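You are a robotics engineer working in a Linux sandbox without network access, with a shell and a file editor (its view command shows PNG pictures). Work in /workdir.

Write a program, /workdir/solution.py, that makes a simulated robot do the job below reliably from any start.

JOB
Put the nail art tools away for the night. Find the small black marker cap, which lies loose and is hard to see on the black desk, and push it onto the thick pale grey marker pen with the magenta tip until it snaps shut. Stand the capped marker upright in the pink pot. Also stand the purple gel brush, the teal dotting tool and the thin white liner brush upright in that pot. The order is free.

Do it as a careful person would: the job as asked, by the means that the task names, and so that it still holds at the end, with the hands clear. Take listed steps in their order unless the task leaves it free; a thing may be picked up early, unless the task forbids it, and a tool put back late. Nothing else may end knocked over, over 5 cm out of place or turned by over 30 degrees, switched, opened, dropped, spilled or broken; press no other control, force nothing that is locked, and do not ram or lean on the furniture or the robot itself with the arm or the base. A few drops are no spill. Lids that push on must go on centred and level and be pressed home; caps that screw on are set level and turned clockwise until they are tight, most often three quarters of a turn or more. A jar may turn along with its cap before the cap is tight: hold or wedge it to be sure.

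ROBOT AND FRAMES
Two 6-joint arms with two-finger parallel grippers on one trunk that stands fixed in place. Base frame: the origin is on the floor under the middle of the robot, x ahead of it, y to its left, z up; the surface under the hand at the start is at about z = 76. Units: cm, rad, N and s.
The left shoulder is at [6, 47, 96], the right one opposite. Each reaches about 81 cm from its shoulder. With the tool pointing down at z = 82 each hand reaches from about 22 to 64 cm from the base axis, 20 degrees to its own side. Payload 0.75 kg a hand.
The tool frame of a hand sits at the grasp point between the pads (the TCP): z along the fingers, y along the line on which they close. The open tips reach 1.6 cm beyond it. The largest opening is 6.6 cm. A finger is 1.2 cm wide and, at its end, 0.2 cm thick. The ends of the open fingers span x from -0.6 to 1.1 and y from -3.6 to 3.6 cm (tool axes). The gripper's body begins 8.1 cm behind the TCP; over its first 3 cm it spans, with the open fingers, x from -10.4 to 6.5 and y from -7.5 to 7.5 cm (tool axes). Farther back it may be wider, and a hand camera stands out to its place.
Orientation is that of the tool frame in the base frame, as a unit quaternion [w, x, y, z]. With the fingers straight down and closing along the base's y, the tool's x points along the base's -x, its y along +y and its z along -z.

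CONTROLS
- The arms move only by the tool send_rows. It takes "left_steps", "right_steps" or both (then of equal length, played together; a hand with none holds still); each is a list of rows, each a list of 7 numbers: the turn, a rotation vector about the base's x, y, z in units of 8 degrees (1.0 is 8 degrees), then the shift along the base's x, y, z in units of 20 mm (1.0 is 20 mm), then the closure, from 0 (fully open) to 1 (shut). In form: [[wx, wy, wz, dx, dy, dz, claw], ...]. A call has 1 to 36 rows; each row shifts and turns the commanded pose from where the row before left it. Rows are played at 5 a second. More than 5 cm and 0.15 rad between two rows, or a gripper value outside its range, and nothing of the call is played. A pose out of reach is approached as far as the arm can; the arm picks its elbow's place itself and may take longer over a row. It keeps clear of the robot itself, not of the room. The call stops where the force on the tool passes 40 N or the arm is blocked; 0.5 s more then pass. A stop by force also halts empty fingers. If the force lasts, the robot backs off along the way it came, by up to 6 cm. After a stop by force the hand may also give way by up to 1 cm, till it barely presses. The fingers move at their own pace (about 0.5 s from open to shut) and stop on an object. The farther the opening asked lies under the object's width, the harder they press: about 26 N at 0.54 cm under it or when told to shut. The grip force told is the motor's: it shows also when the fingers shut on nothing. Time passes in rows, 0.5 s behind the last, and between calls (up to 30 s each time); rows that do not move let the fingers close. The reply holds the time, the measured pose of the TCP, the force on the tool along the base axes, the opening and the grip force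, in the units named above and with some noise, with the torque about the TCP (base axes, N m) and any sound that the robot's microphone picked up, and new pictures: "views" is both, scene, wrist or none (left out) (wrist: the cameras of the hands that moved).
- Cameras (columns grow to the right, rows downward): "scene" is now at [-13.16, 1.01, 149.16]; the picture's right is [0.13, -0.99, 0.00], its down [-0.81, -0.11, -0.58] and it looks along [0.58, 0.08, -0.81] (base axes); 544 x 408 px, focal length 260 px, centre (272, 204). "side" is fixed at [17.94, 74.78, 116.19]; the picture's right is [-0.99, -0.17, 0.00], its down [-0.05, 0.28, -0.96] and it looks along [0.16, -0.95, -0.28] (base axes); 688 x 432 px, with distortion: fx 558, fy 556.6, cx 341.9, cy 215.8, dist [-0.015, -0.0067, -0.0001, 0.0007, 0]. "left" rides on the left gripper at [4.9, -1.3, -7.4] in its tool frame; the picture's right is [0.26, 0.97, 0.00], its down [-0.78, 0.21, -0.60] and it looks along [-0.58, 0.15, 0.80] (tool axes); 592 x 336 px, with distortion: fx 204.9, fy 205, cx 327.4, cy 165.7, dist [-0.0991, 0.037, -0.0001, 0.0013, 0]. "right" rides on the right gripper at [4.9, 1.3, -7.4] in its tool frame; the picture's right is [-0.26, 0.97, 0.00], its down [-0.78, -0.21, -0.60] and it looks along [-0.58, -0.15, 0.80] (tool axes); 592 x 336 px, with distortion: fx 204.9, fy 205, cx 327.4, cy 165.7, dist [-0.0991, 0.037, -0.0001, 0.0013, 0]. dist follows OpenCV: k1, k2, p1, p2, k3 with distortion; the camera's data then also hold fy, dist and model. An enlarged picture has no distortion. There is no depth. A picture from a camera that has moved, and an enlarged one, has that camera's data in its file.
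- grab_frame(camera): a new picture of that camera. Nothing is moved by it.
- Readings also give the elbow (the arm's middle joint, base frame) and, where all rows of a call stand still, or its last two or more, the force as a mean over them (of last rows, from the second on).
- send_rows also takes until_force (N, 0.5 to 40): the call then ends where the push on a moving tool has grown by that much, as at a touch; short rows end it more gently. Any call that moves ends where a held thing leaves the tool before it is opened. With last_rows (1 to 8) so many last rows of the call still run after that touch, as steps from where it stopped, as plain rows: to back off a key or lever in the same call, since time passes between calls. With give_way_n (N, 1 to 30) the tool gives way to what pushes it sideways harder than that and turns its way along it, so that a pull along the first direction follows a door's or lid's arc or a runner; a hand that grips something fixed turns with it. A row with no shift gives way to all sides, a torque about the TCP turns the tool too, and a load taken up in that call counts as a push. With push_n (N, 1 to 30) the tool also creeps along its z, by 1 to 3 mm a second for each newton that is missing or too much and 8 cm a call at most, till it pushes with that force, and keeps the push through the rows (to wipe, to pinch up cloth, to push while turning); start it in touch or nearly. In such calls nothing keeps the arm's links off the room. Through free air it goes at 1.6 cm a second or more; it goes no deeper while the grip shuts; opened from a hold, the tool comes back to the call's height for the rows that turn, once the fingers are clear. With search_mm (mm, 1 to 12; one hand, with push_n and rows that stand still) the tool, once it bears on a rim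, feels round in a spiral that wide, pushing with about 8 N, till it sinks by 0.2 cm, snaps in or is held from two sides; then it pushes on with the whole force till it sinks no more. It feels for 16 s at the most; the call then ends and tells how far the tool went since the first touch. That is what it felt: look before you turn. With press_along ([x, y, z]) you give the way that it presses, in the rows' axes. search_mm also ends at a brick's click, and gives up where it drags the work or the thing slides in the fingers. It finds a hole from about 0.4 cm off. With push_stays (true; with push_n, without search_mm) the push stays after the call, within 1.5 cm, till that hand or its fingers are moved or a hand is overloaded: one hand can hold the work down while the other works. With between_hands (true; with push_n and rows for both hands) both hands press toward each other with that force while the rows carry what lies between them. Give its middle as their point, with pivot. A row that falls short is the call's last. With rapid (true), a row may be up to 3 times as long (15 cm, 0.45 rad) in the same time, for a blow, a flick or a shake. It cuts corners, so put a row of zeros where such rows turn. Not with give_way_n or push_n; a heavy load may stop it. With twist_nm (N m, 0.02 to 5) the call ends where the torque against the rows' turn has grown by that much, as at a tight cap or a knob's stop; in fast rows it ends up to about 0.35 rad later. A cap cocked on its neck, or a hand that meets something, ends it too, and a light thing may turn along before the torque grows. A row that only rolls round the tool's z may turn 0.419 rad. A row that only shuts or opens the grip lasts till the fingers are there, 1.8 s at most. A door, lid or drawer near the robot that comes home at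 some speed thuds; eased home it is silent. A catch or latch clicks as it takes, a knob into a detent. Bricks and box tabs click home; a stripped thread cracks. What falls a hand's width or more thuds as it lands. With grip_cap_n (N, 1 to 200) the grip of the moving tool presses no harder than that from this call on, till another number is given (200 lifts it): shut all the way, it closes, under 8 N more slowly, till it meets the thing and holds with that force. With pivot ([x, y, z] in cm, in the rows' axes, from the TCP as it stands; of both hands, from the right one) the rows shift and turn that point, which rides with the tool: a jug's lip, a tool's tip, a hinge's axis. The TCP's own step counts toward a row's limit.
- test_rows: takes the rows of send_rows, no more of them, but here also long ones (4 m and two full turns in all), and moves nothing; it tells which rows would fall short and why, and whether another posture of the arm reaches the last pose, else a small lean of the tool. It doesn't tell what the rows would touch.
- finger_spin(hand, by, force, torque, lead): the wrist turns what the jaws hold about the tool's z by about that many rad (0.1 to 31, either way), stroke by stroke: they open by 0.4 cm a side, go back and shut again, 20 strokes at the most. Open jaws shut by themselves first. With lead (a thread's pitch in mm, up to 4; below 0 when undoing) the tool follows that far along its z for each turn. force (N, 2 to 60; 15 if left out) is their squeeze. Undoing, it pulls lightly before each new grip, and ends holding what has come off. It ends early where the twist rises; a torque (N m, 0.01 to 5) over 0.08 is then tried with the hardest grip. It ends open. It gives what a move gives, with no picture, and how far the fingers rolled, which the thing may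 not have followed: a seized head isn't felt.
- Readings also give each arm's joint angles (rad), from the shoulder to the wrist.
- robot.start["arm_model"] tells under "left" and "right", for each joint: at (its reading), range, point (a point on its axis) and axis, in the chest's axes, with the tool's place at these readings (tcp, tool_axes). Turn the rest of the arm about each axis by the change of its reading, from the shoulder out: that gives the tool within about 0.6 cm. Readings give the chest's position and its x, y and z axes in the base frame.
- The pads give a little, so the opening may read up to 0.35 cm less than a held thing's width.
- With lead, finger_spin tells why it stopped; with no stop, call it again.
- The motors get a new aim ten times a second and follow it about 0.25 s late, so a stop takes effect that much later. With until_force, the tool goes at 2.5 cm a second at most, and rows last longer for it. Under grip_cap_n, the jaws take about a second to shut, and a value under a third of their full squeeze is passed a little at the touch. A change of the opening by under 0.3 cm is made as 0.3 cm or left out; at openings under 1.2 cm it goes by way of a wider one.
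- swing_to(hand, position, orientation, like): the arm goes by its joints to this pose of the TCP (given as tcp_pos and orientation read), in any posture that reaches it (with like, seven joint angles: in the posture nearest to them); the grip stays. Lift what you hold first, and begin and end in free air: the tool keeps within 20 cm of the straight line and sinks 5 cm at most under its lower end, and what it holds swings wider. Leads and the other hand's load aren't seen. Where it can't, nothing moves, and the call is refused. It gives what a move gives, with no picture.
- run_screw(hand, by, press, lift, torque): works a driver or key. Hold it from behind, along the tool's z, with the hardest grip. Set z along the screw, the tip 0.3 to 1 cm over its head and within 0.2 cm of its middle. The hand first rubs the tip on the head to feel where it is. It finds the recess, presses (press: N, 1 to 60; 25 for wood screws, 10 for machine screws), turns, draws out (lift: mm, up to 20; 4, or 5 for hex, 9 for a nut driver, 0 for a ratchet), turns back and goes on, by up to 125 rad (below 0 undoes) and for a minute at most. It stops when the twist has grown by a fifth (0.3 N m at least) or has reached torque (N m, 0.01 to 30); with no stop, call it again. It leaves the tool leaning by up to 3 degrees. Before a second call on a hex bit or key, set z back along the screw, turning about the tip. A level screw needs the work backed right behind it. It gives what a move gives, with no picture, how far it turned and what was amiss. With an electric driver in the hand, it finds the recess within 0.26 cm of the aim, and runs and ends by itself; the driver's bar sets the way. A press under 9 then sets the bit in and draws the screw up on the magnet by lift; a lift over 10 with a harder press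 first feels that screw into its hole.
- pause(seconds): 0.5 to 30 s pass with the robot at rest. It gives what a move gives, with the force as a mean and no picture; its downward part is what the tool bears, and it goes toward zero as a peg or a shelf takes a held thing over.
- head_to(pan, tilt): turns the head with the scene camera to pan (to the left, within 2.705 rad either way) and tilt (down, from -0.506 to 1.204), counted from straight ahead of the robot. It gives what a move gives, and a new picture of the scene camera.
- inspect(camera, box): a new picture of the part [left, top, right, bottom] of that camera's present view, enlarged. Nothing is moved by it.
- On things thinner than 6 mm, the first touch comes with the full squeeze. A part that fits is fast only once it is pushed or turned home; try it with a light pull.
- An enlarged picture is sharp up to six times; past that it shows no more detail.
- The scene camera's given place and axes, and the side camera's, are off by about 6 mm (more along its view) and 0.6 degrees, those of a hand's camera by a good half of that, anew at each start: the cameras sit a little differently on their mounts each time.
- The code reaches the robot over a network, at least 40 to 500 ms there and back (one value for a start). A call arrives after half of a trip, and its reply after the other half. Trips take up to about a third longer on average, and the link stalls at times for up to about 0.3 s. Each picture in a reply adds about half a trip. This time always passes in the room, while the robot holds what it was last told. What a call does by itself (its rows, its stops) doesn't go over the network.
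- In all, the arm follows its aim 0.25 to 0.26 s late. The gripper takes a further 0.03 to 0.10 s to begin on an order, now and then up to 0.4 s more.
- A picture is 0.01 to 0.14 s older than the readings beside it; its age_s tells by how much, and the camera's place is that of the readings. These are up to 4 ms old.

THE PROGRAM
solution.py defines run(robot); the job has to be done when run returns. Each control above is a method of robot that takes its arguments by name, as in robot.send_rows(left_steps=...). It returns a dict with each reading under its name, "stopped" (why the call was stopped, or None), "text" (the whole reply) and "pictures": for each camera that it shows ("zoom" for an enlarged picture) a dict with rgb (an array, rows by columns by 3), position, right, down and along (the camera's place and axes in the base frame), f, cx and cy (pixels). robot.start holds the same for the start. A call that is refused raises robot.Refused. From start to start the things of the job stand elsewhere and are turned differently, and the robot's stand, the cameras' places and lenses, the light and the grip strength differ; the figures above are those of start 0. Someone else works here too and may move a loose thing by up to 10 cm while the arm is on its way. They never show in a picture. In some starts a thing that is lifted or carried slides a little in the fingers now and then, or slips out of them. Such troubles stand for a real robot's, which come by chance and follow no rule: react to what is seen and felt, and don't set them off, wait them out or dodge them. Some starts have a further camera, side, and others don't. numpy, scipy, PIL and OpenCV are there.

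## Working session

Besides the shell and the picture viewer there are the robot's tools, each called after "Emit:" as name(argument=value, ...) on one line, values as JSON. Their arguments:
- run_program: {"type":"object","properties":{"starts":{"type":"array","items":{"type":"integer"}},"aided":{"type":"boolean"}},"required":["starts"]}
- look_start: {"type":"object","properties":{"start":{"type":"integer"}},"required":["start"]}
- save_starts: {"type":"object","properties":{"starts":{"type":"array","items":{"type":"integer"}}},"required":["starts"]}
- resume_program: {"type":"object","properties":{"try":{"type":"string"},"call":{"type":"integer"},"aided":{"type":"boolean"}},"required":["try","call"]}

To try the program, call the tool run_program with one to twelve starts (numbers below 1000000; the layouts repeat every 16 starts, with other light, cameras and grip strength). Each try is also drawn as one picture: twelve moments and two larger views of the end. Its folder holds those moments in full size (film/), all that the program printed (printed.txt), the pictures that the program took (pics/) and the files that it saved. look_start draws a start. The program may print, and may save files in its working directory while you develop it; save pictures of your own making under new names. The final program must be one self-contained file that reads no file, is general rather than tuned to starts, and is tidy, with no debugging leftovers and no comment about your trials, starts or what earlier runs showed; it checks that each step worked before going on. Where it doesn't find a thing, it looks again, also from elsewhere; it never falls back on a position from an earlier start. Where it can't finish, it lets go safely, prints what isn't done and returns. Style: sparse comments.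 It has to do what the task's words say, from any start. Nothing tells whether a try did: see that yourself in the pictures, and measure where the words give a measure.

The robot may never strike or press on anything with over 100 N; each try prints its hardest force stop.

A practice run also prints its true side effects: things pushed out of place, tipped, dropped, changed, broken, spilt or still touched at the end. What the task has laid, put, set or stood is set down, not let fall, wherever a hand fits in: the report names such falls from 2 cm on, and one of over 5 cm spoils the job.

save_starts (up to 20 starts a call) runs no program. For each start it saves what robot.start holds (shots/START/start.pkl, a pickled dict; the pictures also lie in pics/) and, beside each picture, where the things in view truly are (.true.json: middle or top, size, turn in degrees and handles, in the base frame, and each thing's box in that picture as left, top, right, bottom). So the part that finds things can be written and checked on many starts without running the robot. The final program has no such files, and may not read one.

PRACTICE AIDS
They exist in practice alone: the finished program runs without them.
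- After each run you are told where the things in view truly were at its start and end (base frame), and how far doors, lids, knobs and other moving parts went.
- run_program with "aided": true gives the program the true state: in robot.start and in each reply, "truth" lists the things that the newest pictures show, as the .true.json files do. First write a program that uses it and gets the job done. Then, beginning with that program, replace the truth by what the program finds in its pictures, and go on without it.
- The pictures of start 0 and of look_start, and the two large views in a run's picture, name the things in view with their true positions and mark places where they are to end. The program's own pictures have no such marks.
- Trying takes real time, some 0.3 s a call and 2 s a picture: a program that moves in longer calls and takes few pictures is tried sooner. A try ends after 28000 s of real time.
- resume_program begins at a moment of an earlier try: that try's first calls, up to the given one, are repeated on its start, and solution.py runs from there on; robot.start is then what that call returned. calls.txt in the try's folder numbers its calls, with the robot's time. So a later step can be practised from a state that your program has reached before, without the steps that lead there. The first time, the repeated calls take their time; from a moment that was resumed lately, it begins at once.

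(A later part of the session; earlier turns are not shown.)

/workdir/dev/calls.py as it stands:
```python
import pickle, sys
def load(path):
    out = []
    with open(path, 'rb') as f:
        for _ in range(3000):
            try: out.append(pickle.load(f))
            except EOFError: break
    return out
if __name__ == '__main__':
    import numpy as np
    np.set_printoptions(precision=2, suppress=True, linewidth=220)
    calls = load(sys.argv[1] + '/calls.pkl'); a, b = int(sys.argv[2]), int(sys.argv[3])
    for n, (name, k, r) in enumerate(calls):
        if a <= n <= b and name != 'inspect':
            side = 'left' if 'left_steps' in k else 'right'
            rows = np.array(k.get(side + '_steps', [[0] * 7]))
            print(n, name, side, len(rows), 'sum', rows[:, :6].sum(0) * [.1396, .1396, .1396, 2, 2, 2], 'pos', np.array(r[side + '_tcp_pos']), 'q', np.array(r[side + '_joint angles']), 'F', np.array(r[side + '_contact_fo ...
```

```bash
cd /workdir && cat dev/p1_core.py dev/p3_arm.py
```

```text
"""Cap the marker and stand it, with the three thin nail art tools, in the pink pot.

Lengths are in cm, angles in rad, poses are (position, rotation matrix) in the base frame.
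"""
import contextlib
import functools
import itertools

import cv2
import numpy as np
from scipy import ndimage
from scipy.optimize import least_squares
from scipy.spatial.transform import Rotation

DESK = 76.0
STAND_EDGE, STAND_TOP = 18.3, 84.5
DESK_AREA = ((20.0, 64.0), (-42.0, 42.0))
X, Y, Z = np.eye(3)
SIDES = ('left', 'right')


class Trouble(Exception):
    """A step did not work out."""


# ---------------------------------------------------------------- geometry

def norm(v):
    return np.linalg.norm(v, axis=-1)


def unit(v):
    v = np.asarray(v, float)
    return v / np.maximum(norm(v), 1e-9)[..., None]


def dot(a, b):
    return (a * b).sum(-1)


def turn(vector):
    return Rotation.from_rotvec(vector).as_matrix()


def turn_between(a, b):
    return Rotation.from_matrix(b @ a.T).as_rotvec()


def about_z(a):
    c, s = np.cos(a), np.sin(a)
    return np.array([[c, -s, 0], [s, c, 0], [0, 0, 1.0]])


def about_y(a):
    c, s = np.cos(a), np.sin(a)
    return np.array([[c, 0, s], [0, 1.0, 0], [-s, 0, c]])


def heading(a):
    return np.stack([np.cos(a), np.sin(a), np.zeros_like(a, float)], -1)


def bearing(v):
    return np.arctan2(v[..., 1], v[..., 0])


def frame(z, x):
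    """Rotation with the given z axis and its x axis as near to x as can be."""
    z = unit(z)
    y = unit(np.cross(z, x))
    return np.stack([np.cross(y, z), y, z], 1)


def grid(*axes):
    return np.stack(np.meshgrid(*axes, indexing='ij'), -1).reshape(-1, len(axes))


def span(low, high, step):
    return np.linspace(low, high, max(2, int(round((high - low) / step)) + 1))


# ---------------------------------------------------------------- the robot's geometry and its errors

def camera_pose(picture):
    axes = np.stack([picture['right'], picture['down'], picture['along']], 1)
    return np.array(picture['position'], float), Rotation.from_matrix(axes).as_matrix()


def read_pose(reply, side):
    w, x, y, z = reply[side + '_orientation']
    return np.array(reply[side + '_tcp_pos'], float), Rotation.from_quat([x, y, z, w]).as_matrix()


class Head:
    """The scene camera, kept still. Its error is a shift and a turn in its own axes."""

    name, SPREAD = 'scene', np.array([0.5, 0.5, 0.8, 0.01, 0.01, 0.01])

    def __init__(self, picture):
        self.lens, self.balance = picture, white_balance(picture['rgb'])
        self.error, self.doubt = np.zeros(len(self.SPREAD)), 0.3
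        self.q = camera_pose(picture)

    def reading(self, picture):
        return camera_pose(picture)

    def placed(self, reading):
        position, axes = reading
        return position + axes @ self.error[:3], axes @ turn(self.error[3:])


class Lag:
    """How far each joint's command has to lead it: by a sag, and by a dead band along its way."""

    BAND = np.array([3.5, 18, 5.5, 1, 3, 2.5]) * 1e-3
    NOISE = np.array([2, 2.5, 3.5, 5, 5, 5]) * 1e-3

    def __init__(self):
        self.mean = np.c_[np.zeros(6), self.BAND]
        self.cov = np.array([np.diag([0.02, 0.2 * band]) ** 2 for band in self.BAND])

    def lead(self, way):
        return self.mean[:, 0] + way * self.mean[:, 1]

    def learn(self, lead, moved, way):
        """A Kalman filter step for the joints that stand at an edge of their band."""
        self.cov[:, 0, 0] += (0.0015 + 0.04 * norm(moved)) ** 2
        edge = np.where(way, way, np.sign(moved) * (abs(moved) > 0.002))
        for k in np.flatnonzero(edge):
            row = np.array([1, edge[k]])
            gain = self.cov[k] @ row / (row @ self.cov[k] @ row + self.NOISE[k] ** 2)
            self.mean[k] += gain * (lead[k] - row @ self.mean[k])
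            self.cov[k] -= np.outer(gain, row @ self.cov[k])
        self.mean[:, 1] = np.clip(self.mean[:, 1], 0.4 * self.BAND, 1.8 * self.BAND)


class Arm:
    """An arm with its gripper and camera. Its error holds the joints' offsets, a shift and a lean of the
    shoulder, and a shift and a turn of the camera's mount."""

    UPPER, FORE, HAND, BEND = 30.585, 30.0, 19.97, 0.19595
    SPREAD = np.array([0.04] * 6 + [0.6] * 3 + [0.006] * 2 + [0.3] * 3 + [0.006] * 3)
    GIVE = np.array([3.2, 4.2, 2.2, 1, 1, 1]) * 1e-3
    LOW = np.array([-0.8, -1.5, 0.8, -2.7, 0.33, -2.93])
    HIGH = np.array([2.2, 1.12, 2.8, 2.7, 2.1, 2.93])

    def __init__(self, name, start):
        self.name, self.mirror = name, -1 if name == 'left' else 1
        self.shoulder = np.array([6.0, -47.0 * self.mirror, 96.0])
        self.error, self.doubt = np.zeros(len(self.SPREAD)), 0.6
        self.lens = start['pictures'][name]
        self.balance = white_balance(self.lens['rgb'])
        (position, rotation), (eye, axes) = read_pose(start, name), camera_pose(self.lens)
        self.mount = rotation.T @ (eye - position), rotation.T @ axes
        self.read(start)
        self.aim, self.lag, self.aim_known, self.claw = self.q, Lag(), True, 0.0
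        self.load = self.hold = None
        inward = heading(1.15 * self.mirror)
        self.home = self.inverse(np.array([31, -33 * self.mirror, 101]), frame(0.25 * inward - Z, -inward))

    def read(self, reply):
        self.q = self.inverse(*read_pose(reply, self.name))
        self.angles = [float(angle) for angle in reply[self.name + '_joint angles']]
        self.opening = reply[self.name + '_gripper_width']
        self.force = np.array(reply[self.name + '_contact_force'])
        self.bears = self.force[2] > 14

    def chain(self, q):
        """Elbow, wrist and tool rotation for joint angles."""
        waist = about_z(self.mirror * q[0])
        elbow = self.shoulder + waist @ about_y(q[1] + self.BEND)[:, 2] * self.UPPER
        forearm = waist @ about_y(q[1] + q[2])
        rotation = forearm @ about_z(self.mirror * q[3]) @ about_y(q[4]) @ about_z(self.mirror * q[5])
        return elbow, elbow + forearm[:, 2] * self.FORE, rotation

    def forward(self, q):
        _, wrist, rotation = self.chain(q)
        return wrist + rotation[:, 2] * self.HAND, rotation

    def inverse(self, position, rotation):
        wrist = position - rotation[:, 2] * self.HAND - self.shoulder
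        cosine = (wrist @ wrist - self.UPPER ** 2 - self.FORE ** 2) / (2 * self.UPPER * self.FORE)
        bend = np.arccos(np.clip(cosine, -1, 1))
        lift = np.arctan2(norm(wrist[:2]), wrist[2]) - np.arctan2(self.FORE * np.sin(bend), self.UPPER + self.FORE * cosine)
        m = (about_z(bearing(wrist)) @ about_y(lift + bend)).T @ rotation
        return np.array([self.mirror * bearing(wrist), lift - self.BEND, bend + self.BEND, self.mirror * bearing(m[:, 2]),
                         np.arccos(np.clip(m[2, 2], -1, 1)), self.mirror * np.arctan2(m[2, 1], -m[2, 0])])

    def push(self, force):
        """The lead that the joints' commands need for the tool to push with a force."""
        moves = np.array([self.forward(self.q + step)[0] for step in np.eye(6) * 0.01]) - self.forward(self.q)[0]
        return self.GIVE * (moves @ force)

    def lean(self):
        x, y = self.error[9:11]
        return about_y(y) @ np.roll(about_y(x), -1, (0, 1))

    def pose(self, q=None):
        """Where the tool truly is at these joint readings, or now."""
        position, rotation = self.forward((self.q if q is None else q) + self.error[:6])
        lean = self.lean()
        return self.shoulder + self.error[6:9] + lean @ (position - self.shoulder), lean @ rotation

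    def joints(self, pose):
        """The joint readings at which the tool truly is at this pose."""
        back = self.lean().T
        return self.inverse(self.shoulder + back @ (pose[0] - self.shoulder - self.error[6:9]), back @ pose[1]) - self.error[:6]

    def strain(self, q):
        """A cost that grows towards the ends of the joints' useful ranges and is infinite beyond them."""
        slack = np.minimum(q - self.LOW, self.HIGH - q)
        return np.exp(-slack / [0.15, 0.15, 0.25, 0.15, 0.15, 0.15]).sum() if slack.min() > 0 else np.inf

    def reading(self, picture):
        eye, axes = camera_pose(picture)
        rotation = axes @ self.mount[1].T
        return self.inverse(eye - rotation @ self.mount[0], rotation)

    def placed(self, q):
        position, rotation = self.pose(q)
        return position + rotation @ (self.mount[0] + self.error[11:14]), rotation @ turn(self.error[14:17]) @ self.mount[1]

    def parts(self, pose=None, opening=None):
        position, rotation = pose or self.pose()
        return position + hand_shape(round(self.opening if opening is None else opening, 1)) @ rotation.T

    def forearm(self):
        """The corners of a box around the forearm."""
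        elbow, wrist, _ = self.chain(self.q + self.error[:6])
        return elbow + grid((-3.5, 3.5), (-3.5, 3.5), (-3, self.FORE + 3)) @ frame(wrist - elbow, Z).T

    def beads(self, pose=None, opening=None):
        """Spheres over the hand and along the forearm."""
        pose = pose or self.pose()
        parts = self.parts(pose, opening)
        shares = grid(*[span(0, 1, 0.25)] * 3)[:, None]
        weights = np.prod(np.where(grid([0, 1], [0, 1], [0, 1]), shares, 1 - shares), 2)
        points = np.concatenate([parts[:10].reshape(-1, 3), (weights @ parts[10:]).reshape(-1, 3)])
        forearm = np.linspace(*self.chain(self.joints(pose))[:2], 12)
        return np.r_[np.c_[points, np.full(len(points), 0.2)], np.c_[forearm, np.full(12, 4.5)]]

    def carried(self, pose=None):
        """The pose of the load for a pose of the tool."""
        position, rotation = pose or self.pose()
        return position + rotation @ self.hold[0], rotation @ self.hold[1]

    def note_hold(self):
        self.hold = hold_of(self.pose(), self.load.pose)


def hold_of(tool, thing):
    """A thing's pose in the tool frame."""
    return (thing[0] - tool[0]) @ tool[1], thing[1] @ tool[1]


def tool_pose(hold, thing, pointing):
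    """The tool's pose that puts a held thing at a pose, turned about its axis so that the fingers point some way."""
    across = Z if abs(hold[1][2]) < 0.85 else -X
    rotation = frame(thing[1], pointing) @ frame(hold[1], across).T
    return thing[0] - rotation @ hold[0], rotation


def shifted(pose, shift):
    return pose[0] + shift, pose[1]


def raised(pose, height):
    return shifted(pose, Z * height)


def backed(pose, distance):
    return shifted(pose, -distance * pose[1][:, 2])


def stand_gap(points):
    return np.maximum(points[..., 0] - STAND_EDGE, points[..., 2] - STAND_TOP).min()


def headroom(points):
    """Least distance from the desk, the things along its back and sides, and the robot's stand."""
    x, y, z = points.reshape(-1, 3).T
    floor = DESK + np.clip((x - 53) * 0.5, 0, 2) + np.clip((x - 65) * 4, 0, 30) + np.clip((abs(y) - 38) * 1.5, 0, 13)
    return min((z - floor).min(), stand_gap(points))


def bead_gap(a, b):
    return (norm(a[:, None, :3] - b[:, :3]) - a[:, 3:] - b[:, 3]).min()


def hand_gap(pose, opening, beads):
    """Least distance from a hand to the spheres, or of its body to the room."""
    shape = hand_shape(round(opening, 1))
    local = (beads[:, :3] - pose[0]) @ pose[1]
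    near = norm(local + 8 * Z) < 20
    outside = np.maximum(np.maximum(shape.min(1) - local[near, None], local[near, None] - shape.max(1)), 0)
    parts = pose[0] + shape @ pose[1].T
    return min((norm(outside) - beads[near, 3:]).min(initial=6), headroom(parts[10:]), stand_gap(parts[:10]))


def crowding(gap, least=0.25):
    return 3 * np.exp(-gap / 0.7) if gap > least else np.inf
```

```bash
cd /workdir && cat dev/p4_cal.py dev/p5_rig.py dev/p6_find.py
```

```text
# ---------------------------------------------------------------- calibration

def floating(thing):
    """Poses near those on the desk, with a free height and pitch besides."""
    def family(x):
        base, axis = thing.lying(x[..., :3])
        return base + Z * (x[..., 3:4] - x[..., 4:5] * thing.body / 2), unit(axis + Z * x[..., 4:5])
    return family


def sight_rod(view, rod, doubt):
    """Edges of a lying rod in a view whose camera may be off by some centimetres, or None."""
    _, x = rod.on_desk()
    family = floating(rod)
    steps = span(-doubt, doubt, 0.3)
    trials = grid(span(-doubt, doubt, 0.6), steps, span(-0.06, 0.06, 0.2 / doubt) * doubt, [0], [0])
    trials[:, :2] = trials[:, :2] @ about_z(x[2])[:2, :2].T
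    spread = np.array([0.4, 0.4, 0.04, 0.4 * doubt, 0.02 * doubt])
    score, x = search(rod, [view], family, trials + np.r_[x, 0, 0], spread, keep=2)[0]
    if score < 0.35:
        return None
    x, share = fit(rod, [view], family, x, spread)
    return Edges(view, rod, family(x), 0.08) if share > 0.4 else None


def adjust(sightings, blur=1.0):
    """Fit the errors of the cameras and the places of the things on the desk to all sightings together."""
    cameras = list({e.view.camera: None for e in sightings})
    views = list({e.view: None for e in sightings})
    places = {e.thing: e.thing.on_desk() for e in sightings}
    spreads = [c.SPREAD for c in cameras] + [np.array([3, 3, 0.3])[:len(x)] for _, x in places.values()]
    cuts, spread = np.cumsum([len(s) for s in spreads])[:-1], np.concatenate(spreads)

    def residuals(z):
        parts = np.split(z * spread, cuts)
        for camera, error in zip(cameras, parts):
            camera.error = error
        for (thing, (family, x)), shift in zip(places.items(), parts[len(cameras):]):
            thing.pose = family(x + shift)
        for view in views:
            view.place()
        return np.concatenate([soften(e.misfit(e.thing.pose) / blur) for e in sightings] + [z])

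    z = np.zeros(len(spread))
    z[:cuts[len(cameras) - 1]] = np.concatenate([c.error / c.SPREAD for c in cameras])
    residuals(least_squares(residuals, z, max_nfev=15, ftol=1e-4).x)


# ---------------------------------------------------------------- moving and looking

def row_poses(arm, aims, pace):
    """Tool poses along a line through joint space, as far apart as rows at this pace allow."""
    fine = np.concatenate([np.linspace(a, b, int(abs(b - a).max() / 0.008) + 2)[1:] for a, b in zip(aims, aims[1:])])
    kept, before = [arm.forward(aims[0])], None
    last = aims[0]
    for q in fine:
        pose = arm.forward(q)
        cosine = (np.trace(pose[1] @ kept[-1][1].T) - 1) / 2
        if before and (norm(pose[0] - kept[-1][0]) > pace or cosine < np.cos(0.13) or abs(q - last).max() > 0.2):
            kept.append(before)
            last = q
        before = pose
    return kept + [before]


class Rig:
    """The robot and what is known of the things on the desk."""

    STILL = np.array([1.5, 1.5, 2, 4, 4, 8]) * 1e-3

    def __init__(self, robot):
        self.robot = robot
        self.arms = [Arm(side, robot.start) for side in SIDES]
        self.head, self.heard = None, ''
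        self.things = make_things()
        self.marker, self.cap, self.pot = (self.things[name] for name in ('marker', 'cap', 'pot'))
        self.rods = [thing for thing in self.things.values() if thing.is_rod]

    def other(self, arm):
        return self.arms[arm is self.arms[0]]

    def call(self, control, **arguments):
        reply = getattr(self.robot, control)(**arguments)
        self.heard += ''.join(line for line in reply['text'].splitlines() if line.startswith('heard'))
        for arm in self.arms if control != 'inspect' else ():
            arm.read(reply)
        return reply

    def command(self, arm, aims, pace=3.0, rest=1):
        """Move an arm's commanded pose through joint angles; tell whether it was stopped on the way."""
        poses = row_poses(arm, [arm.aim, *aims], pace)
        rows = [np.r_[turn_between(a[1], b[1]) / np.radians(8), (b[0] - a[0]) / 2, arm.claw].tolist()
                for a, b in zip(poses, poses[1:])] + [[0.0] * 6 + [arm.claw]] * rest
        for first in range(0, len(rows), 36):
            reply = self.call('send_rows', **{arm.name + '_steps': rows[first:first + 36]})
            stopped = reply['stopped'] or 'out of reach' in reply['text']
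            if stopped:
                break
        stopped = stopped or abs(aims[-1] - arm.q).max() > 0.25
        arm.aim = aims[-1]
        if stopped:
            arm.aim, arm.lag, arm.aim_known = arm.q, Lag(), False
        self.check_loads()
        return stopped

    def check_loads(self):
        for arm in self.arms:
            if arm.load:
                thing = arm.load
                thing.pose = arm.carried()
                if arm.opening < 0.25:
                    arm.load, thing.state = None, 'lost'
                    raise Trouble(f'the {thing.name} slipped out')

    def drive(self, arm, path, free=True, **options):
        """Send an arm along joint readings, each with the lead that sag and friction take up."""
        start, last, way, aims = arm.q, arm.q, np.zeros(6), []
        for q in path:
            moves = abs(q - last) > self.STILL
            way, last = np.where(moves, np.sign(q - last), way), np.where(moves, q, last)
            aims += [point + arm.lag.lead(way) for point in ([q] if aims else [start, q])]
        if self.command(arm, aims, **options):
            raise Trouble(f'the {arm.name} hand was stopped')
        if free and not arm.bears:
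            arm.lag.learn(arm.aim - arm.q, arm.q - start, way)

    def settle(self, arm, pose, tolerance):
        """Correct an arm until its tool is within a tolerance of a pose, or as near as its joints allow."""
        target = arm.joints(pose)
        for tries_left in range(7, -1, -1):
            position, rotation = arm.pose()
            miss = max(norm(position - pose[0]), 5 * norm(turn_between(rotation, pose[1])))
            resting = tries_left < 6 and position[2] > pose[0][2] and (arm.bears or arm.force[2] > 10 and miss < tolerance + 0.3)
            if miss < tolerance or miss > 4 or resting or not tries_left or (abs(target - arm.q) < self.STILL).all():
                break
            self.drive(arm, [target])
        if miss > tolerance + 0.4:
            raise Trouble(f'the {arm.name} hand is held up')

    def line(self, arm, pose):
        """Joint readings along the straight way to a pose."""
        position, rotation = arm.pose()
        swing = turn_between(rotation, pose[1])
        count = int(norm(pose[0] - position) / 1.5 + norm(swing) / 0.1) + 1
        path = [arm.joints((position + (pose[0] - position) * t, turn(swing * t) @ rotation))
                for t in np.arange(1, count + 1) / count]
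        if abs(np.diff([arm.q] + path, axis=0)).max() > 0.6:
            raise Trouble(f'the {arm.name} hand cannot go straight there')
        return path

    def slide(self, arm, pose, tolerance=None, pace=1.2):
        self.drive(arm, self.line(arm, pose), pace=pace)
        if tolerance:
            self.settle(arm, pose, tolerance)

    def obstacles(self, arm=None, skip=()):
        """Spheres over the things that lie or stand about, and over the other arm and its load."""
        beads = [thing.beads() for thing in self.things.values() if thing.state in ('loose', 'potted') and thing not in skip]
        if arm:
            other = self.other(arm)
            beads += [other.beads()] + ([other.load.beads()] if other.load and other.load not in skip else [])
        return np.concatenate(beads + [[[0, 0, 0, 1.0]]])

    def room(self, arm, q, beads):
        """Least clearance of a hand, its forearm and its load at these joint readings."""
        pose = arm.pose(q)
        forearm = np.c_[np.linspace(*arm.chain(q)[:2], 4)[2:], [4.5, 4.5]]
        gaps = [hand_gap(pose, arm.opening, beads), bead_gap(forearm, beads), arm.parts(pose)[:2, :, 2].min() - DESK]
        if arm.load:
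            load = arm.load.beads(arm.carried(pose))
            gaps += [bead_gap(load, beads), headroom(load[:, :3])]
        return min(gaps)

    def route(self, arm, target):
        """Joint readings that lead to a target with room to spare, higher up where the direct way has none."""
        beads = self.obstacles(arm)
        first, last = self.room(arm, arm.q, beads), self.room(arm, target, beads)
        (start, _), (end, _) = poses = arm.pose(), arm.pose(target)
        ways = [[]]
        for rise, inward in itertools.product((5, 10, 16, 22), (0, 7)):
            lifted = [shifted(pose, Z * max(min(start[2], end[2]) + rise - pose[0][2], 1)
                              + unit((arm.shoulder - pose[0]) * [1, 1, 0]) * inward) for pose in poses]
            corners = [q for q in map(arm.joints, lifted) if np.isfinite(arm.strain(q))]
            ways += [corners, corners[:1] + [arm.home] + corners[1:]]
        best = -np.inf, None
        for way in sorted(ways, key=lambda way: any(q is arm.home for q in way)):
            corners = [arm.q] + way + [target]
            spare = np.inf
            for q in np.concatenate([np.linspace(a, b, int(abs(b - a).max() / 0.09) + 3)[1:] for a, b in zip(corners, corners[1:])]):
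                position = arm.pose(q)[0]
                needed = min(3, first - 0.3 + 0.2 * abs(q - arm.q).max() / 0.09, last - 0.3 + 0.25 * norm(position - end))
                spare = min(spare, self.room(arm, q, beads) - needed)
                if spare < best[0]:
                    break
            best = max(best, (spare, corners[1:]), key=lambda item: item[0])
            if spare > 0:
                break
        if best[0] < -1.5:
            raise Trouble(f'the {arm.name} hand has no free way')
        return best[1]

    def travel(self, arm, pose, tolerance=0.5):
        self.drive(arm, self.route(arm, arm.joints(pose)))
        self.settle(arm, pose, tolerance)

    def park(self, arm):
        if abs(arm.q - arm.home).max() > 0.15:
            self.drive(arm, self.route(arm, arm.home))
        if not arm.aim_known:
            position, rotation = arm.forward(arm.home)
            orientation = np.roll(Rotation.from_matrix(rotation).as_quat(), 1)
            self.call('swing_to', hand=arm.name, position=position.tolist(), orientation=orientation.tolist(), like=arm.angles)
            arm.aim, arm.lag, arm.aim_known = arm.home, Lag(), True

    def park_both(self):
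        for arm in self.arms:
            self.park(arm)

    def grip(self, arm, opening):
        arm.claw = float(np.clip(1 - opening / FULL_OPENING, 0, 1))
        for _ in range(3):
            if not self.command(arm, [arm.q + arm.lag.lead(0)], rest=4):
                break

    def look(self, camera, points, margin):
        """An enlarged picture of the points and a margin around them."""
        eye, axes = camera.placed(camera.q)
        local = (np.atleast_2d(points) - eye) @ axes
        depth, lens = np.maximum(local[:, 2:], 2), camera.lens
        rays = local[:, :2] / depth
        square, (k1, k2) = np.minimum(dot(rays, rays), 3)[:, None], lens.get('dist', (0, 0))[:2]
        pixels = [lens['cx'], lens['cy']] + lens['f'] * rays * (1 + k1 * square + k2 * square ** 2)
        full, pad = np.array(lens['rgb'].shape[1::-1]), margin * lens['f'] / depth
        low, high = np.clip((pixels - pad).min(0), 0, full), np.clip((pixels + pad).max(0), 0, full)
        size = full * max(((high - low) / full).max(), 1 / 6)
        corner = np.clip((low + high - size) / 2, 0, full - size)
        return self.picture(camera, np.r_[corner, corner + size])

    def picture(self, camera, box):
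        picture = self.call('inspect', camera=camera.name, box=[int(v) for v in box])['pictures']['zoom']
        blocks = np.concatenate([arm.parts()[:10] if arm is camera else [*arm.parts(), arm.forearm()] for arm in self.arms])
        return View(picture, camera, blocks, self.pot if self.pot.state == 'loose' else None)


class Scout(Rig):
    """Calibrates the cameras and keeps track of the things."""

    LEAST_SCORE = 0.66
    MIDDLE = np.array([42, 0, DESK])

    def __init__(self, robot):
        super().__init__(robot)
        self.calibrated, self.overviews, self.rng = False, [], np.random.default_rng(1)

    def survey(self):
        return self.look(self.head, grid((24, 60), (-36, 36), [DESK]), 0)

    def vacant(self, thing, pose):
        """Whether no other thing is known to be at that place."""
        if thing is self.pot:
            return True
        points = pose[0] + np.outer([0.45, 0.7, 0.95], pose[1]) * thing.body
        on_desk = not thing.is_rod or pose[1][2] < 0.5
        if on_desk and self.pot.state == 'loose' and norm((points[0] - self.pot.base)[:2]) < self.pot.radius:
            return False
        beads = self.obstacles(skip=[thing, self.pot, self.cap])
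        return max(bead_gap(np.r_[point, 0][None], beads) for point in points) > 0.5 * thing.radius

    def mistaken(self, thing, views, score, pose):
        """Whether another rod of the same colour fits that place better."""
        rivals = [rod for rod in self.rods if rod.colour == thing.colour and rod is not thing]
        middle = pose[0] + pose[1] * thing.body / 2
        return any(other > score and norm(base + axis * 5 - middle) < 2
                   for rod in rivals for other, (base, axis) in spot(rod, views, middle[:2], 1.5, 2))

    def locate(self, thing, views, centre=MIDDLE, reach=50):
        """Find and measure a thing on the desk in these views; tell whether it was there."""
        if thing is self.cap:
            return self.locate_cap(views, centre, reach)
        for score, pose in spot(thing, views, centre[:2], reach)[:2]:
            if score > self.LEAST_SCORE and self.vacant(thing, pose) and not self.mistaken(thing, views, score, pose):
                before, thing.pose, thing.state = thing.base, pose, 'loose'
                measure(thing, views)
                for rod in self.rods:
                    if thing is self.pot and rod.state == 'potted':
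                        rod.base = rod.base + thing.base - before
                return True
        return False

    def locate_cap(self, views, centre, reach):
        """Tell the cap from shadows and dark grain by its sharp outline all round."""
        cap, fits = self.cap, []
        for score, pose in spot(cap, views, centre[:2], reach, 2):
            if score > 0.35 and self.vacant(cap, pose):
                share, pose = fit_on_desk(cap, views, pose, drifting=views if len(views) > 1 else ())
                expected = cap.state == 'loose' and norm(pose[0] - cap.base) < 1
                fits.append((share + 0.3 * score + 0.25 * expected, pose))
        merit, pose = max(fits, key=lambda item: item[0], default=(0, None))
        if merit > 0.9:
            cap.pose, cap.state = pose, 'loose'
        return merit > 0.9

    def locate_in_pot(self, rod, views):
        least = 0.4 if rod.state == 'potted' else 0.56
        for score, pose in spot_in_pot(rod, self.pot, views):
            if score > least and self.vacant(rod, pose):
                rod.pose, rod.state = pose, 'potted'
                return True
        return False

    def follow_pot(self, views):
        """Measure the pot again, in wider pictures if it has left its place; tell how far it has moved."""
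        pot, before = self.pot, self.pot.base
        if not self.locate(pot, views, before, 2) and missing(pot, views):
            if not self.locate(pot, [self.look(view.camera, before, 17) for view in views], before, 14):
                raise Trouble('the pot is not where it was')
        return norm(pot.base - before)

    def viewpoints(self, arm, target, count, distance, tilts=(0, 1.0), azimuths=(-np.pi, np.pi)):
        """Joint readings, unlike each other, from which a hand's camera has a clear view of a point."""
        beads, options = self.obstacles(arm), []
        screen = self.pot.beads() if self.pot.state == 'loose' and target[2] < DESK + 3 and distance < 20 else None
        for tilt, azimuth, roll, far in self.rng.uniform(*zip(tilts, azimuths, (-np.pi, np.pi), (0.83, 1.18)), (900, 4)):
            sight = heading(azimuth) * np.sin(tilt) - Z * np.cos(tilt)
            rotation, eye = frame(sight, heading(roll)) @ about_y(0.3), target - sight * distance * far
            q = arm.joints((eye - rotation @ arm.mount[0], rotation))
            if arm.strain(q) < 0.5 and self.room(arm, q, beads) > 4:
                if screen is None or bead_gap(np.c_[np.linspace(eye, target, 12)[:-2], np.zeros(10)], screen) > 1.2:
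                    options.append(q)
        options = np.reshape(options, (-1, 6))
        chosen = [options[norm(options - arm.q).argmin()]] if len(options) else []
        for _ in range(min(count, len(options)) - 1):
            apart = norm((options[:, None] - chosen) * [3, 2, 2, 1.5, 2, 0.5]).min(1)
            chosen.append(options[apart.argmax()])
        return sorted(chosen, key=lambda q: -q[5])

    def views_of(self, target, distance, margin):
        """Pictures of a point from two sides, taken by the nearer hand."""
        arm = self.arms[int(target[1] < 0)]
        self.park(self.other(arm))
        views = []
        for q in self.viewpoints(arm, target, 2, distance):
            self.drive(arm, self.route(arm, q), rest=3)
            views.append(self.look(arm, target, margin))
        return views

    def calibrate(self):
        """Work out the errors of both arms and all cameras from the rods as they lie."""
        self.park_both()
        self.head = Head(self.call('head_to', pan=0.0, tilt=0.93)['pictures']['scene'])
        view = self.survey()
        for thing in [self.pot] + self.rods:
            self.locate(thing, [view])
        rods = [rod for rod in self.rods if rod.state == 'loose']
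        if len(rods) < 2:
            raise Trouble('the tools were not found')
        views, sightings = [view], [Edges(view, rod, rod.pose, 0.1) for rod in rods]
        middle = np.mean([rod.at(rod.body / 2) for rod in rods], 0)
        for arm in self.arms:
            size = np.tile(arm.lens['rgb'].shape[1::-1], 2)
            for k, q in enumerate(self.viewpoints(arm, middle - Y * arm.mirror * 3, 7, 25.5)):
                self.drive(arm, self.route(arm, q), rest=3)
                views.append(self.picture(arm, size * [0.185, 0, 0.895, 0.71]))
                sightings += filter(None, (sight_rod(views[-1], rod, 4.5 if k < 2 else 2) for rod in rods))
                if k < 3:
                    adjust(sightings, 20)
                    adjust(sightings, 4)
            self.park(arm)
            arm.doubt = 0.15
        adjust(sightings, 3)
        adjust([Edges(view, rod, rod.pose, 0.15) for view in views for rod in rods])
        self.calibrated, self.overviews = True, views[1:]

    def take_stock(self):
        """See from the head where the pot and the loose tools are now."""
        view = self.survey()
        for rod in self.rods:
            if rod.state == 'loose' and missing(rod, [view]):
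                rod.state = 'lost'
        if not self.locate(self.pot, [view]):
            self.pot.state = 'lost'
            self.find(self.pot)
        for rod in self.rods:
            if rod.state == 'lost':
                self.locate(rod, [view])
        if any(rod.state == 'potted' for rod in self.rods):
            self.review_pot()

    def sweep(self, thing):
        """Views from the hands of one part of the desk after another, from where a thing was last seen."""
        last = self.MIDDLE if thing.base is None else thing.base
        for target in sorted(grid((29, 42, 55), (-25, -8, 8, 25), [DESK]), key=lambda target: norm(target - last)):
            views = self.views_of(target, 25, 13)
            if views:
                yield views, target, 13

    def find(self, thing):
        """Look for a lost thing, from the head and then from the hands."""
        if thing.state != 'lost':
            return
        if thing is self.cap:
            return self.find_cap()
        near_pot = thing.is_rod and thing.base is not None and norm((thing.base - self.pot.base)[:2]) < self.pot.radius + 4
        if near_pot and self.look_in_pot(thing):
            return
        for views, centre, reach in self.sweep(thing):
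            if self.locate(thing, views, centre, reach):
                return
        raise Trouble(f'the {thing.name} is not to be seen')

    def find_cap(self):
        """Go and look closely at the dark spots on the desk, the likeliest first."""
        cap, tried = self.cap, []
        tiles = [self.look(self.head, (x, y, DESK), 0) for x in (33, 50) for y in (-14, 14)]
        first, self.overviews = (self.overviews + tiles, self.MIDDLE, 50), []
        for views, centre, reach in itertools.chain([first], self.sweep(cap)):
            spots = [pose[0] + pose[1] for score, pose in spot(cap, views, centre[:2], reach, 8) if score > 0.35 and self.vacant(cap, pose)]
            for place in spots[:6 if reach > 20 else 2]:
                if all(norm(place - other) > 1.5 for other in tried):
                    tried.append(place)
                    close = self.views_of(place, 16, 3)
                    if close and self.locate(cap, close, place, 2.5):
                        return
        raise Trouble('the cap is not to be seen')

    def view_of_pot(self, camera):
        return self.look(camera, self.pot.at(np.array([0, 15])), 8)

    def review_pot(self):
        """Measure the pot and how the rods lean in it; give those that were seen there."""
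        views = [self.view_of_pot(camera) for camera in (*self.arms, self.head)]
        self.follow_pot(views)
        return [rod for rod in self.rods if rod.state == 'potted' and self.locate_in_pot(rod, views)]

    def watch_pot(self, arm):
        """Hold a hand's camera high beside the pot, from where what is over the pot shows against the dark desk."""
        for q in self.viewpoints(arm, self.pot.at(14), 1, 30, (0.6, 0.8), sorted(arm.mirror * np.array([1.2, 1.7]))):
            self.drive(arm, self.route(arm, q), rest=3)

    def look_in_pot(self, rod):
        views = self.views_of(self.pot.at(8), 24, 10)
        self.park_both()
        return self.locate_in_pot(rod, views + [self.view_of_pot(self.head)])
```

```bash
cd /workdir && grep -nE "push|STOP|SOUND|press" runs/030_start48/dev.txt | cut -c1-220 | head -40; python3 dev/calls.py runs/030_start48 255 276 | cut -c1-260
```

```text
185:   push 256 [38.08  3.94 88.08] [-11.1 -15.3   1.8] 1.09 true [0.  0.  0.2] tilt 1 1
186:   push 257 [38.09  3.96 88.07] [-14.  -19.7   3.4] 1.09 true [0.  0.  0.2] tilt 1 1
187:   push 258 [38.13  3.98 88.04] [-2.3 -2.8 11. ] 1.09 true [0.  0.  0.2] tilt 1 1
188:   push 259 [38.17  4.   88.  ] [ 0.2 -0.8 13.2] 1.09 true [0.  0.1 0.2] tilt 1 1
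189:   push 260 [38.15  4.   87.75] [10.8 16.8 20.2] 1.0 true [0.  0.  0.1] tilt 0 1
190:   push 261 [38.14  3.99 87.75] [ 8.7 10.7 20.1] 1.0 true [0.  0.  0.1] tilt 0 0
191:   push 262 [38.13  3.98 87.74] [-2.8 -4.  18.9] 1.0 true [0.  0.  0.1] tilt 0 0
192:   push 263 [38.13  3.97 87.74] [-2.  -2.6 21.8] 1.0 true [0.  0.  0.1] tilt 0 0
193:   push 264 [38.12  3.96 87.74] [-4.2 -7.  23. ] 1.0 true [0.  0.  0.1] tilt 0 0
194:   push 265 [38.12  3.95 87.73] [ 1.3  0.3 29. ] 1.0 true [0.  0.  0.1] tilt 0 0
195:   push 266 [38.12  3.95 87.73] [ -8.6 -14.4  27.8] 1.0 true [0.  0.1 0.1] tilt 0 0
196:   push 267 [38.12  3.95 87.72] [-0.4 -1.6 34.5] 1.0 true [0.  0.  0.1] tilt 0 0
197:  STOP 268 stopped in row 3 (right hand): the force on the tool passed its limit at 40 N (the readings are from after the stop); the commanded pose is now the measured one
198:   push 268 [38.14  3.96 87.76] [5.3 6.5 3.6] 1.0 true [0.  0.  0.1] tilt 0 0
199:[255-269] t543 c0 press False r dp [ 0.04 -0.02 -0.18] dr 0.005 F [5 7 3] w 1.0
200:  SOUND 270 heard: snap
203:[274-275] t552 c0 press True r dp [ 0.06 -0.02  0.71] dr 0.004 F [14 20  3] w 0.82
256 send_rows right 4 sum [-0.01  0.01 -0.   -0.06 -0.11 -0.54] pos [38.32  3.58 88.21] q [ 0.97  0.81  0.    0.93  0.11  1.18 -0.28] F [-11. -15.   2.] 1.09 None
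257 send_rows right 3 sum [-0.01  0.   -0.   -0.05 -0.08 -0.53] pos [38.33  3.6  88.2 ] q [ 0.97  0.81  0.    0.93  0.11  1.18 -0.28] F [-14. -20.   3.] 1.09 None
258 send_rows right 3 sum [-0.01  0.   -0.   -0.06 -0.09 -0.53] pos [38.37  3.62 88.17] q [ 0.97  0.81  0.    0.92  0.11  1.18 -0.28] F [-2. -3. 11.] 1.09 None
259 send_rows right 3 sum [-0.01  0.01 -0.   -0.09 -0.11 -0.53] pos [38.41  3.64 88.13] q [ 0.97  0.81  0.    0.93  0.1   1.17 -0.28] F [ 0. -1. 13.] 1.09 None
260 send_rows right 3 sum [-0.01  0.01  0.   -0.12 -0.13 -0.53] pos [38.4   3.64 87.88] q [ 0.97  0.81  0.    0.94  0.11  1.16 -0.28] F [11. 17. 20.] 1.0 None
261 send_rows right 4 sum [-0.01  0.01  0.   -0.11 -0.14 -0.53] pos [38.39  3.63 87.88] q [ 0.97  0.81  0.    0.94  0.11  1.16 -0.28] F [ 9. 11. 20.] 1.0 None
262 send_rows right 3 sum [-0.01  0.01 -0.   -0.11 -0.13 -0.52] pos [38.38  3.62 87.87] q [ 0.97  0.81  0.    0.94  0.11  1.16 -0.28] F [-3. -4. 19.] 1.0 None
263 send_rows right 3 sum [-0.01  0.01 -0.   -0.1  -0.13 -0.52] pos [38.38  3.61 87.87] q [ 0.97  0.81  0.    0.94  0.11  1.16 -0.28] F [-2. -3. 22.] 1.0 None
264 send_rows right 4 sum [-0.01  0.01 -0.   -0.1  -0.13 -0.52] pos [38.37  3.6  87.87] q [ 0.97  0.81  0.    0.94  0.11  1.16 -0.28] F [-4. -7. 23.] 1.0 None
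265 send_rows right 4 sum [-0.01  0.01 -0.   -0.1  -0.12 -0.52] pos [38.37  3.59 87.86] q [ 0.97  0.81  0.    0.94  0.1   1.16 -0.28] F [ 1.  0. 29.] 1.0 None
266 send_rows right 3 sum [-0.01  0.01 -0.   -0.1  -0.12 -0.52] pos [38.37  3.59 87.86] q [ 0.97  0.81  0.    0.94  0.1   1.16 -0.28] F [ -9. -14.  28.] 1.0 None
267 send_rows right 3 sum [-0.01  0.01  0.   -0.11 -0.12 -0.52] pos [38.37  3.59 87.85] q [ 0.97  0.81  0.    0.94  0.1   1.16 -0.28] F [-0. -2. 34.] 1.0 None
268 send_rows right 3 sum [-0.01  0.01  0.   -0.11 -0.13 -0.51] pos [38.39  3.6  87.89] q [ 0.97  0.81  0.    0.94  0.11  1.16 -0.28] F [5. 6. 4.] 1.0 stopped in row 3 (right hand): the force on the tool passed its limit at 40 N (the readings are from after th
269 send_rows right 2 sum [0. 0. 0. 0. 0. 0.] pos [38.39  3.6  87.9 ] q [ 0.97  0.81  0.    0.94  0.11  1.16 -0.28] F [5. 7. 3.] 1.0 None
270 send_rows right 5 sum [ 0.   -0.    0.    0.05  0.08  0.27] pos [38.37  3.56 87.95] q [ 0.97  0.81  0.    0.94  0.1   1.16 -0.28] F [ -8. -14.  -4.] 2.42 None
271 send_rows right 4 sum [ 0.02 -0.01  0.01  0.04  0.16  2.75] pos [38.4   3.61 89.24] q [ 0.97  0.81  0.    0.89  0.1   1.22 -0.28] F [ 6.  9. -5.] 2.42 None
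272 send_rows right 2 sum [ 0.   -0.   -0.   -0.07 -0.12 -0.07] pos [38.47  3.67 89.23] q [ 0.97  0.81  0.    0.9   0.1   1.21 -0.28] F [20. 28.  0.] 2.42 None
273 send_rows right 2 sum [-0.    0.    0.   -0.07 -0.1   0.1 ] pos [38.39  3.58 89.29] q [ 0.97  0.8   0.    0.91  0.1   1.2  -0.28] F [19. 27. -1.] 2.42 None
274 send_rows right 5 sum [-0.01  0.01 -0.    0.05 -0.04 -0.97] pos [38.4   3.6  89.29] q [ 0.97  0.8   0.    0.91  0.1   1.2  -0.28] F [15. 21.  4.] 0.82 None
275 send_rows right 2 sum [ 0.   -0.   -0.    0.01  0.02  0.  ] pos [38.4   3.6  89.29] q [ 0.97  0.8   0.    0.91  0.1   1.2  -0.28] F [14. 20.  3.] 0.82 None
276 send_rows right 5 sum [0. 0. 0. 0. 0. 0.] pos [38.41  3.61 89.25] q [ 0.97  0.8   0.    0.91  0.1   1.19 -0.28] F [12. 16.  1.] 2.22 None
```

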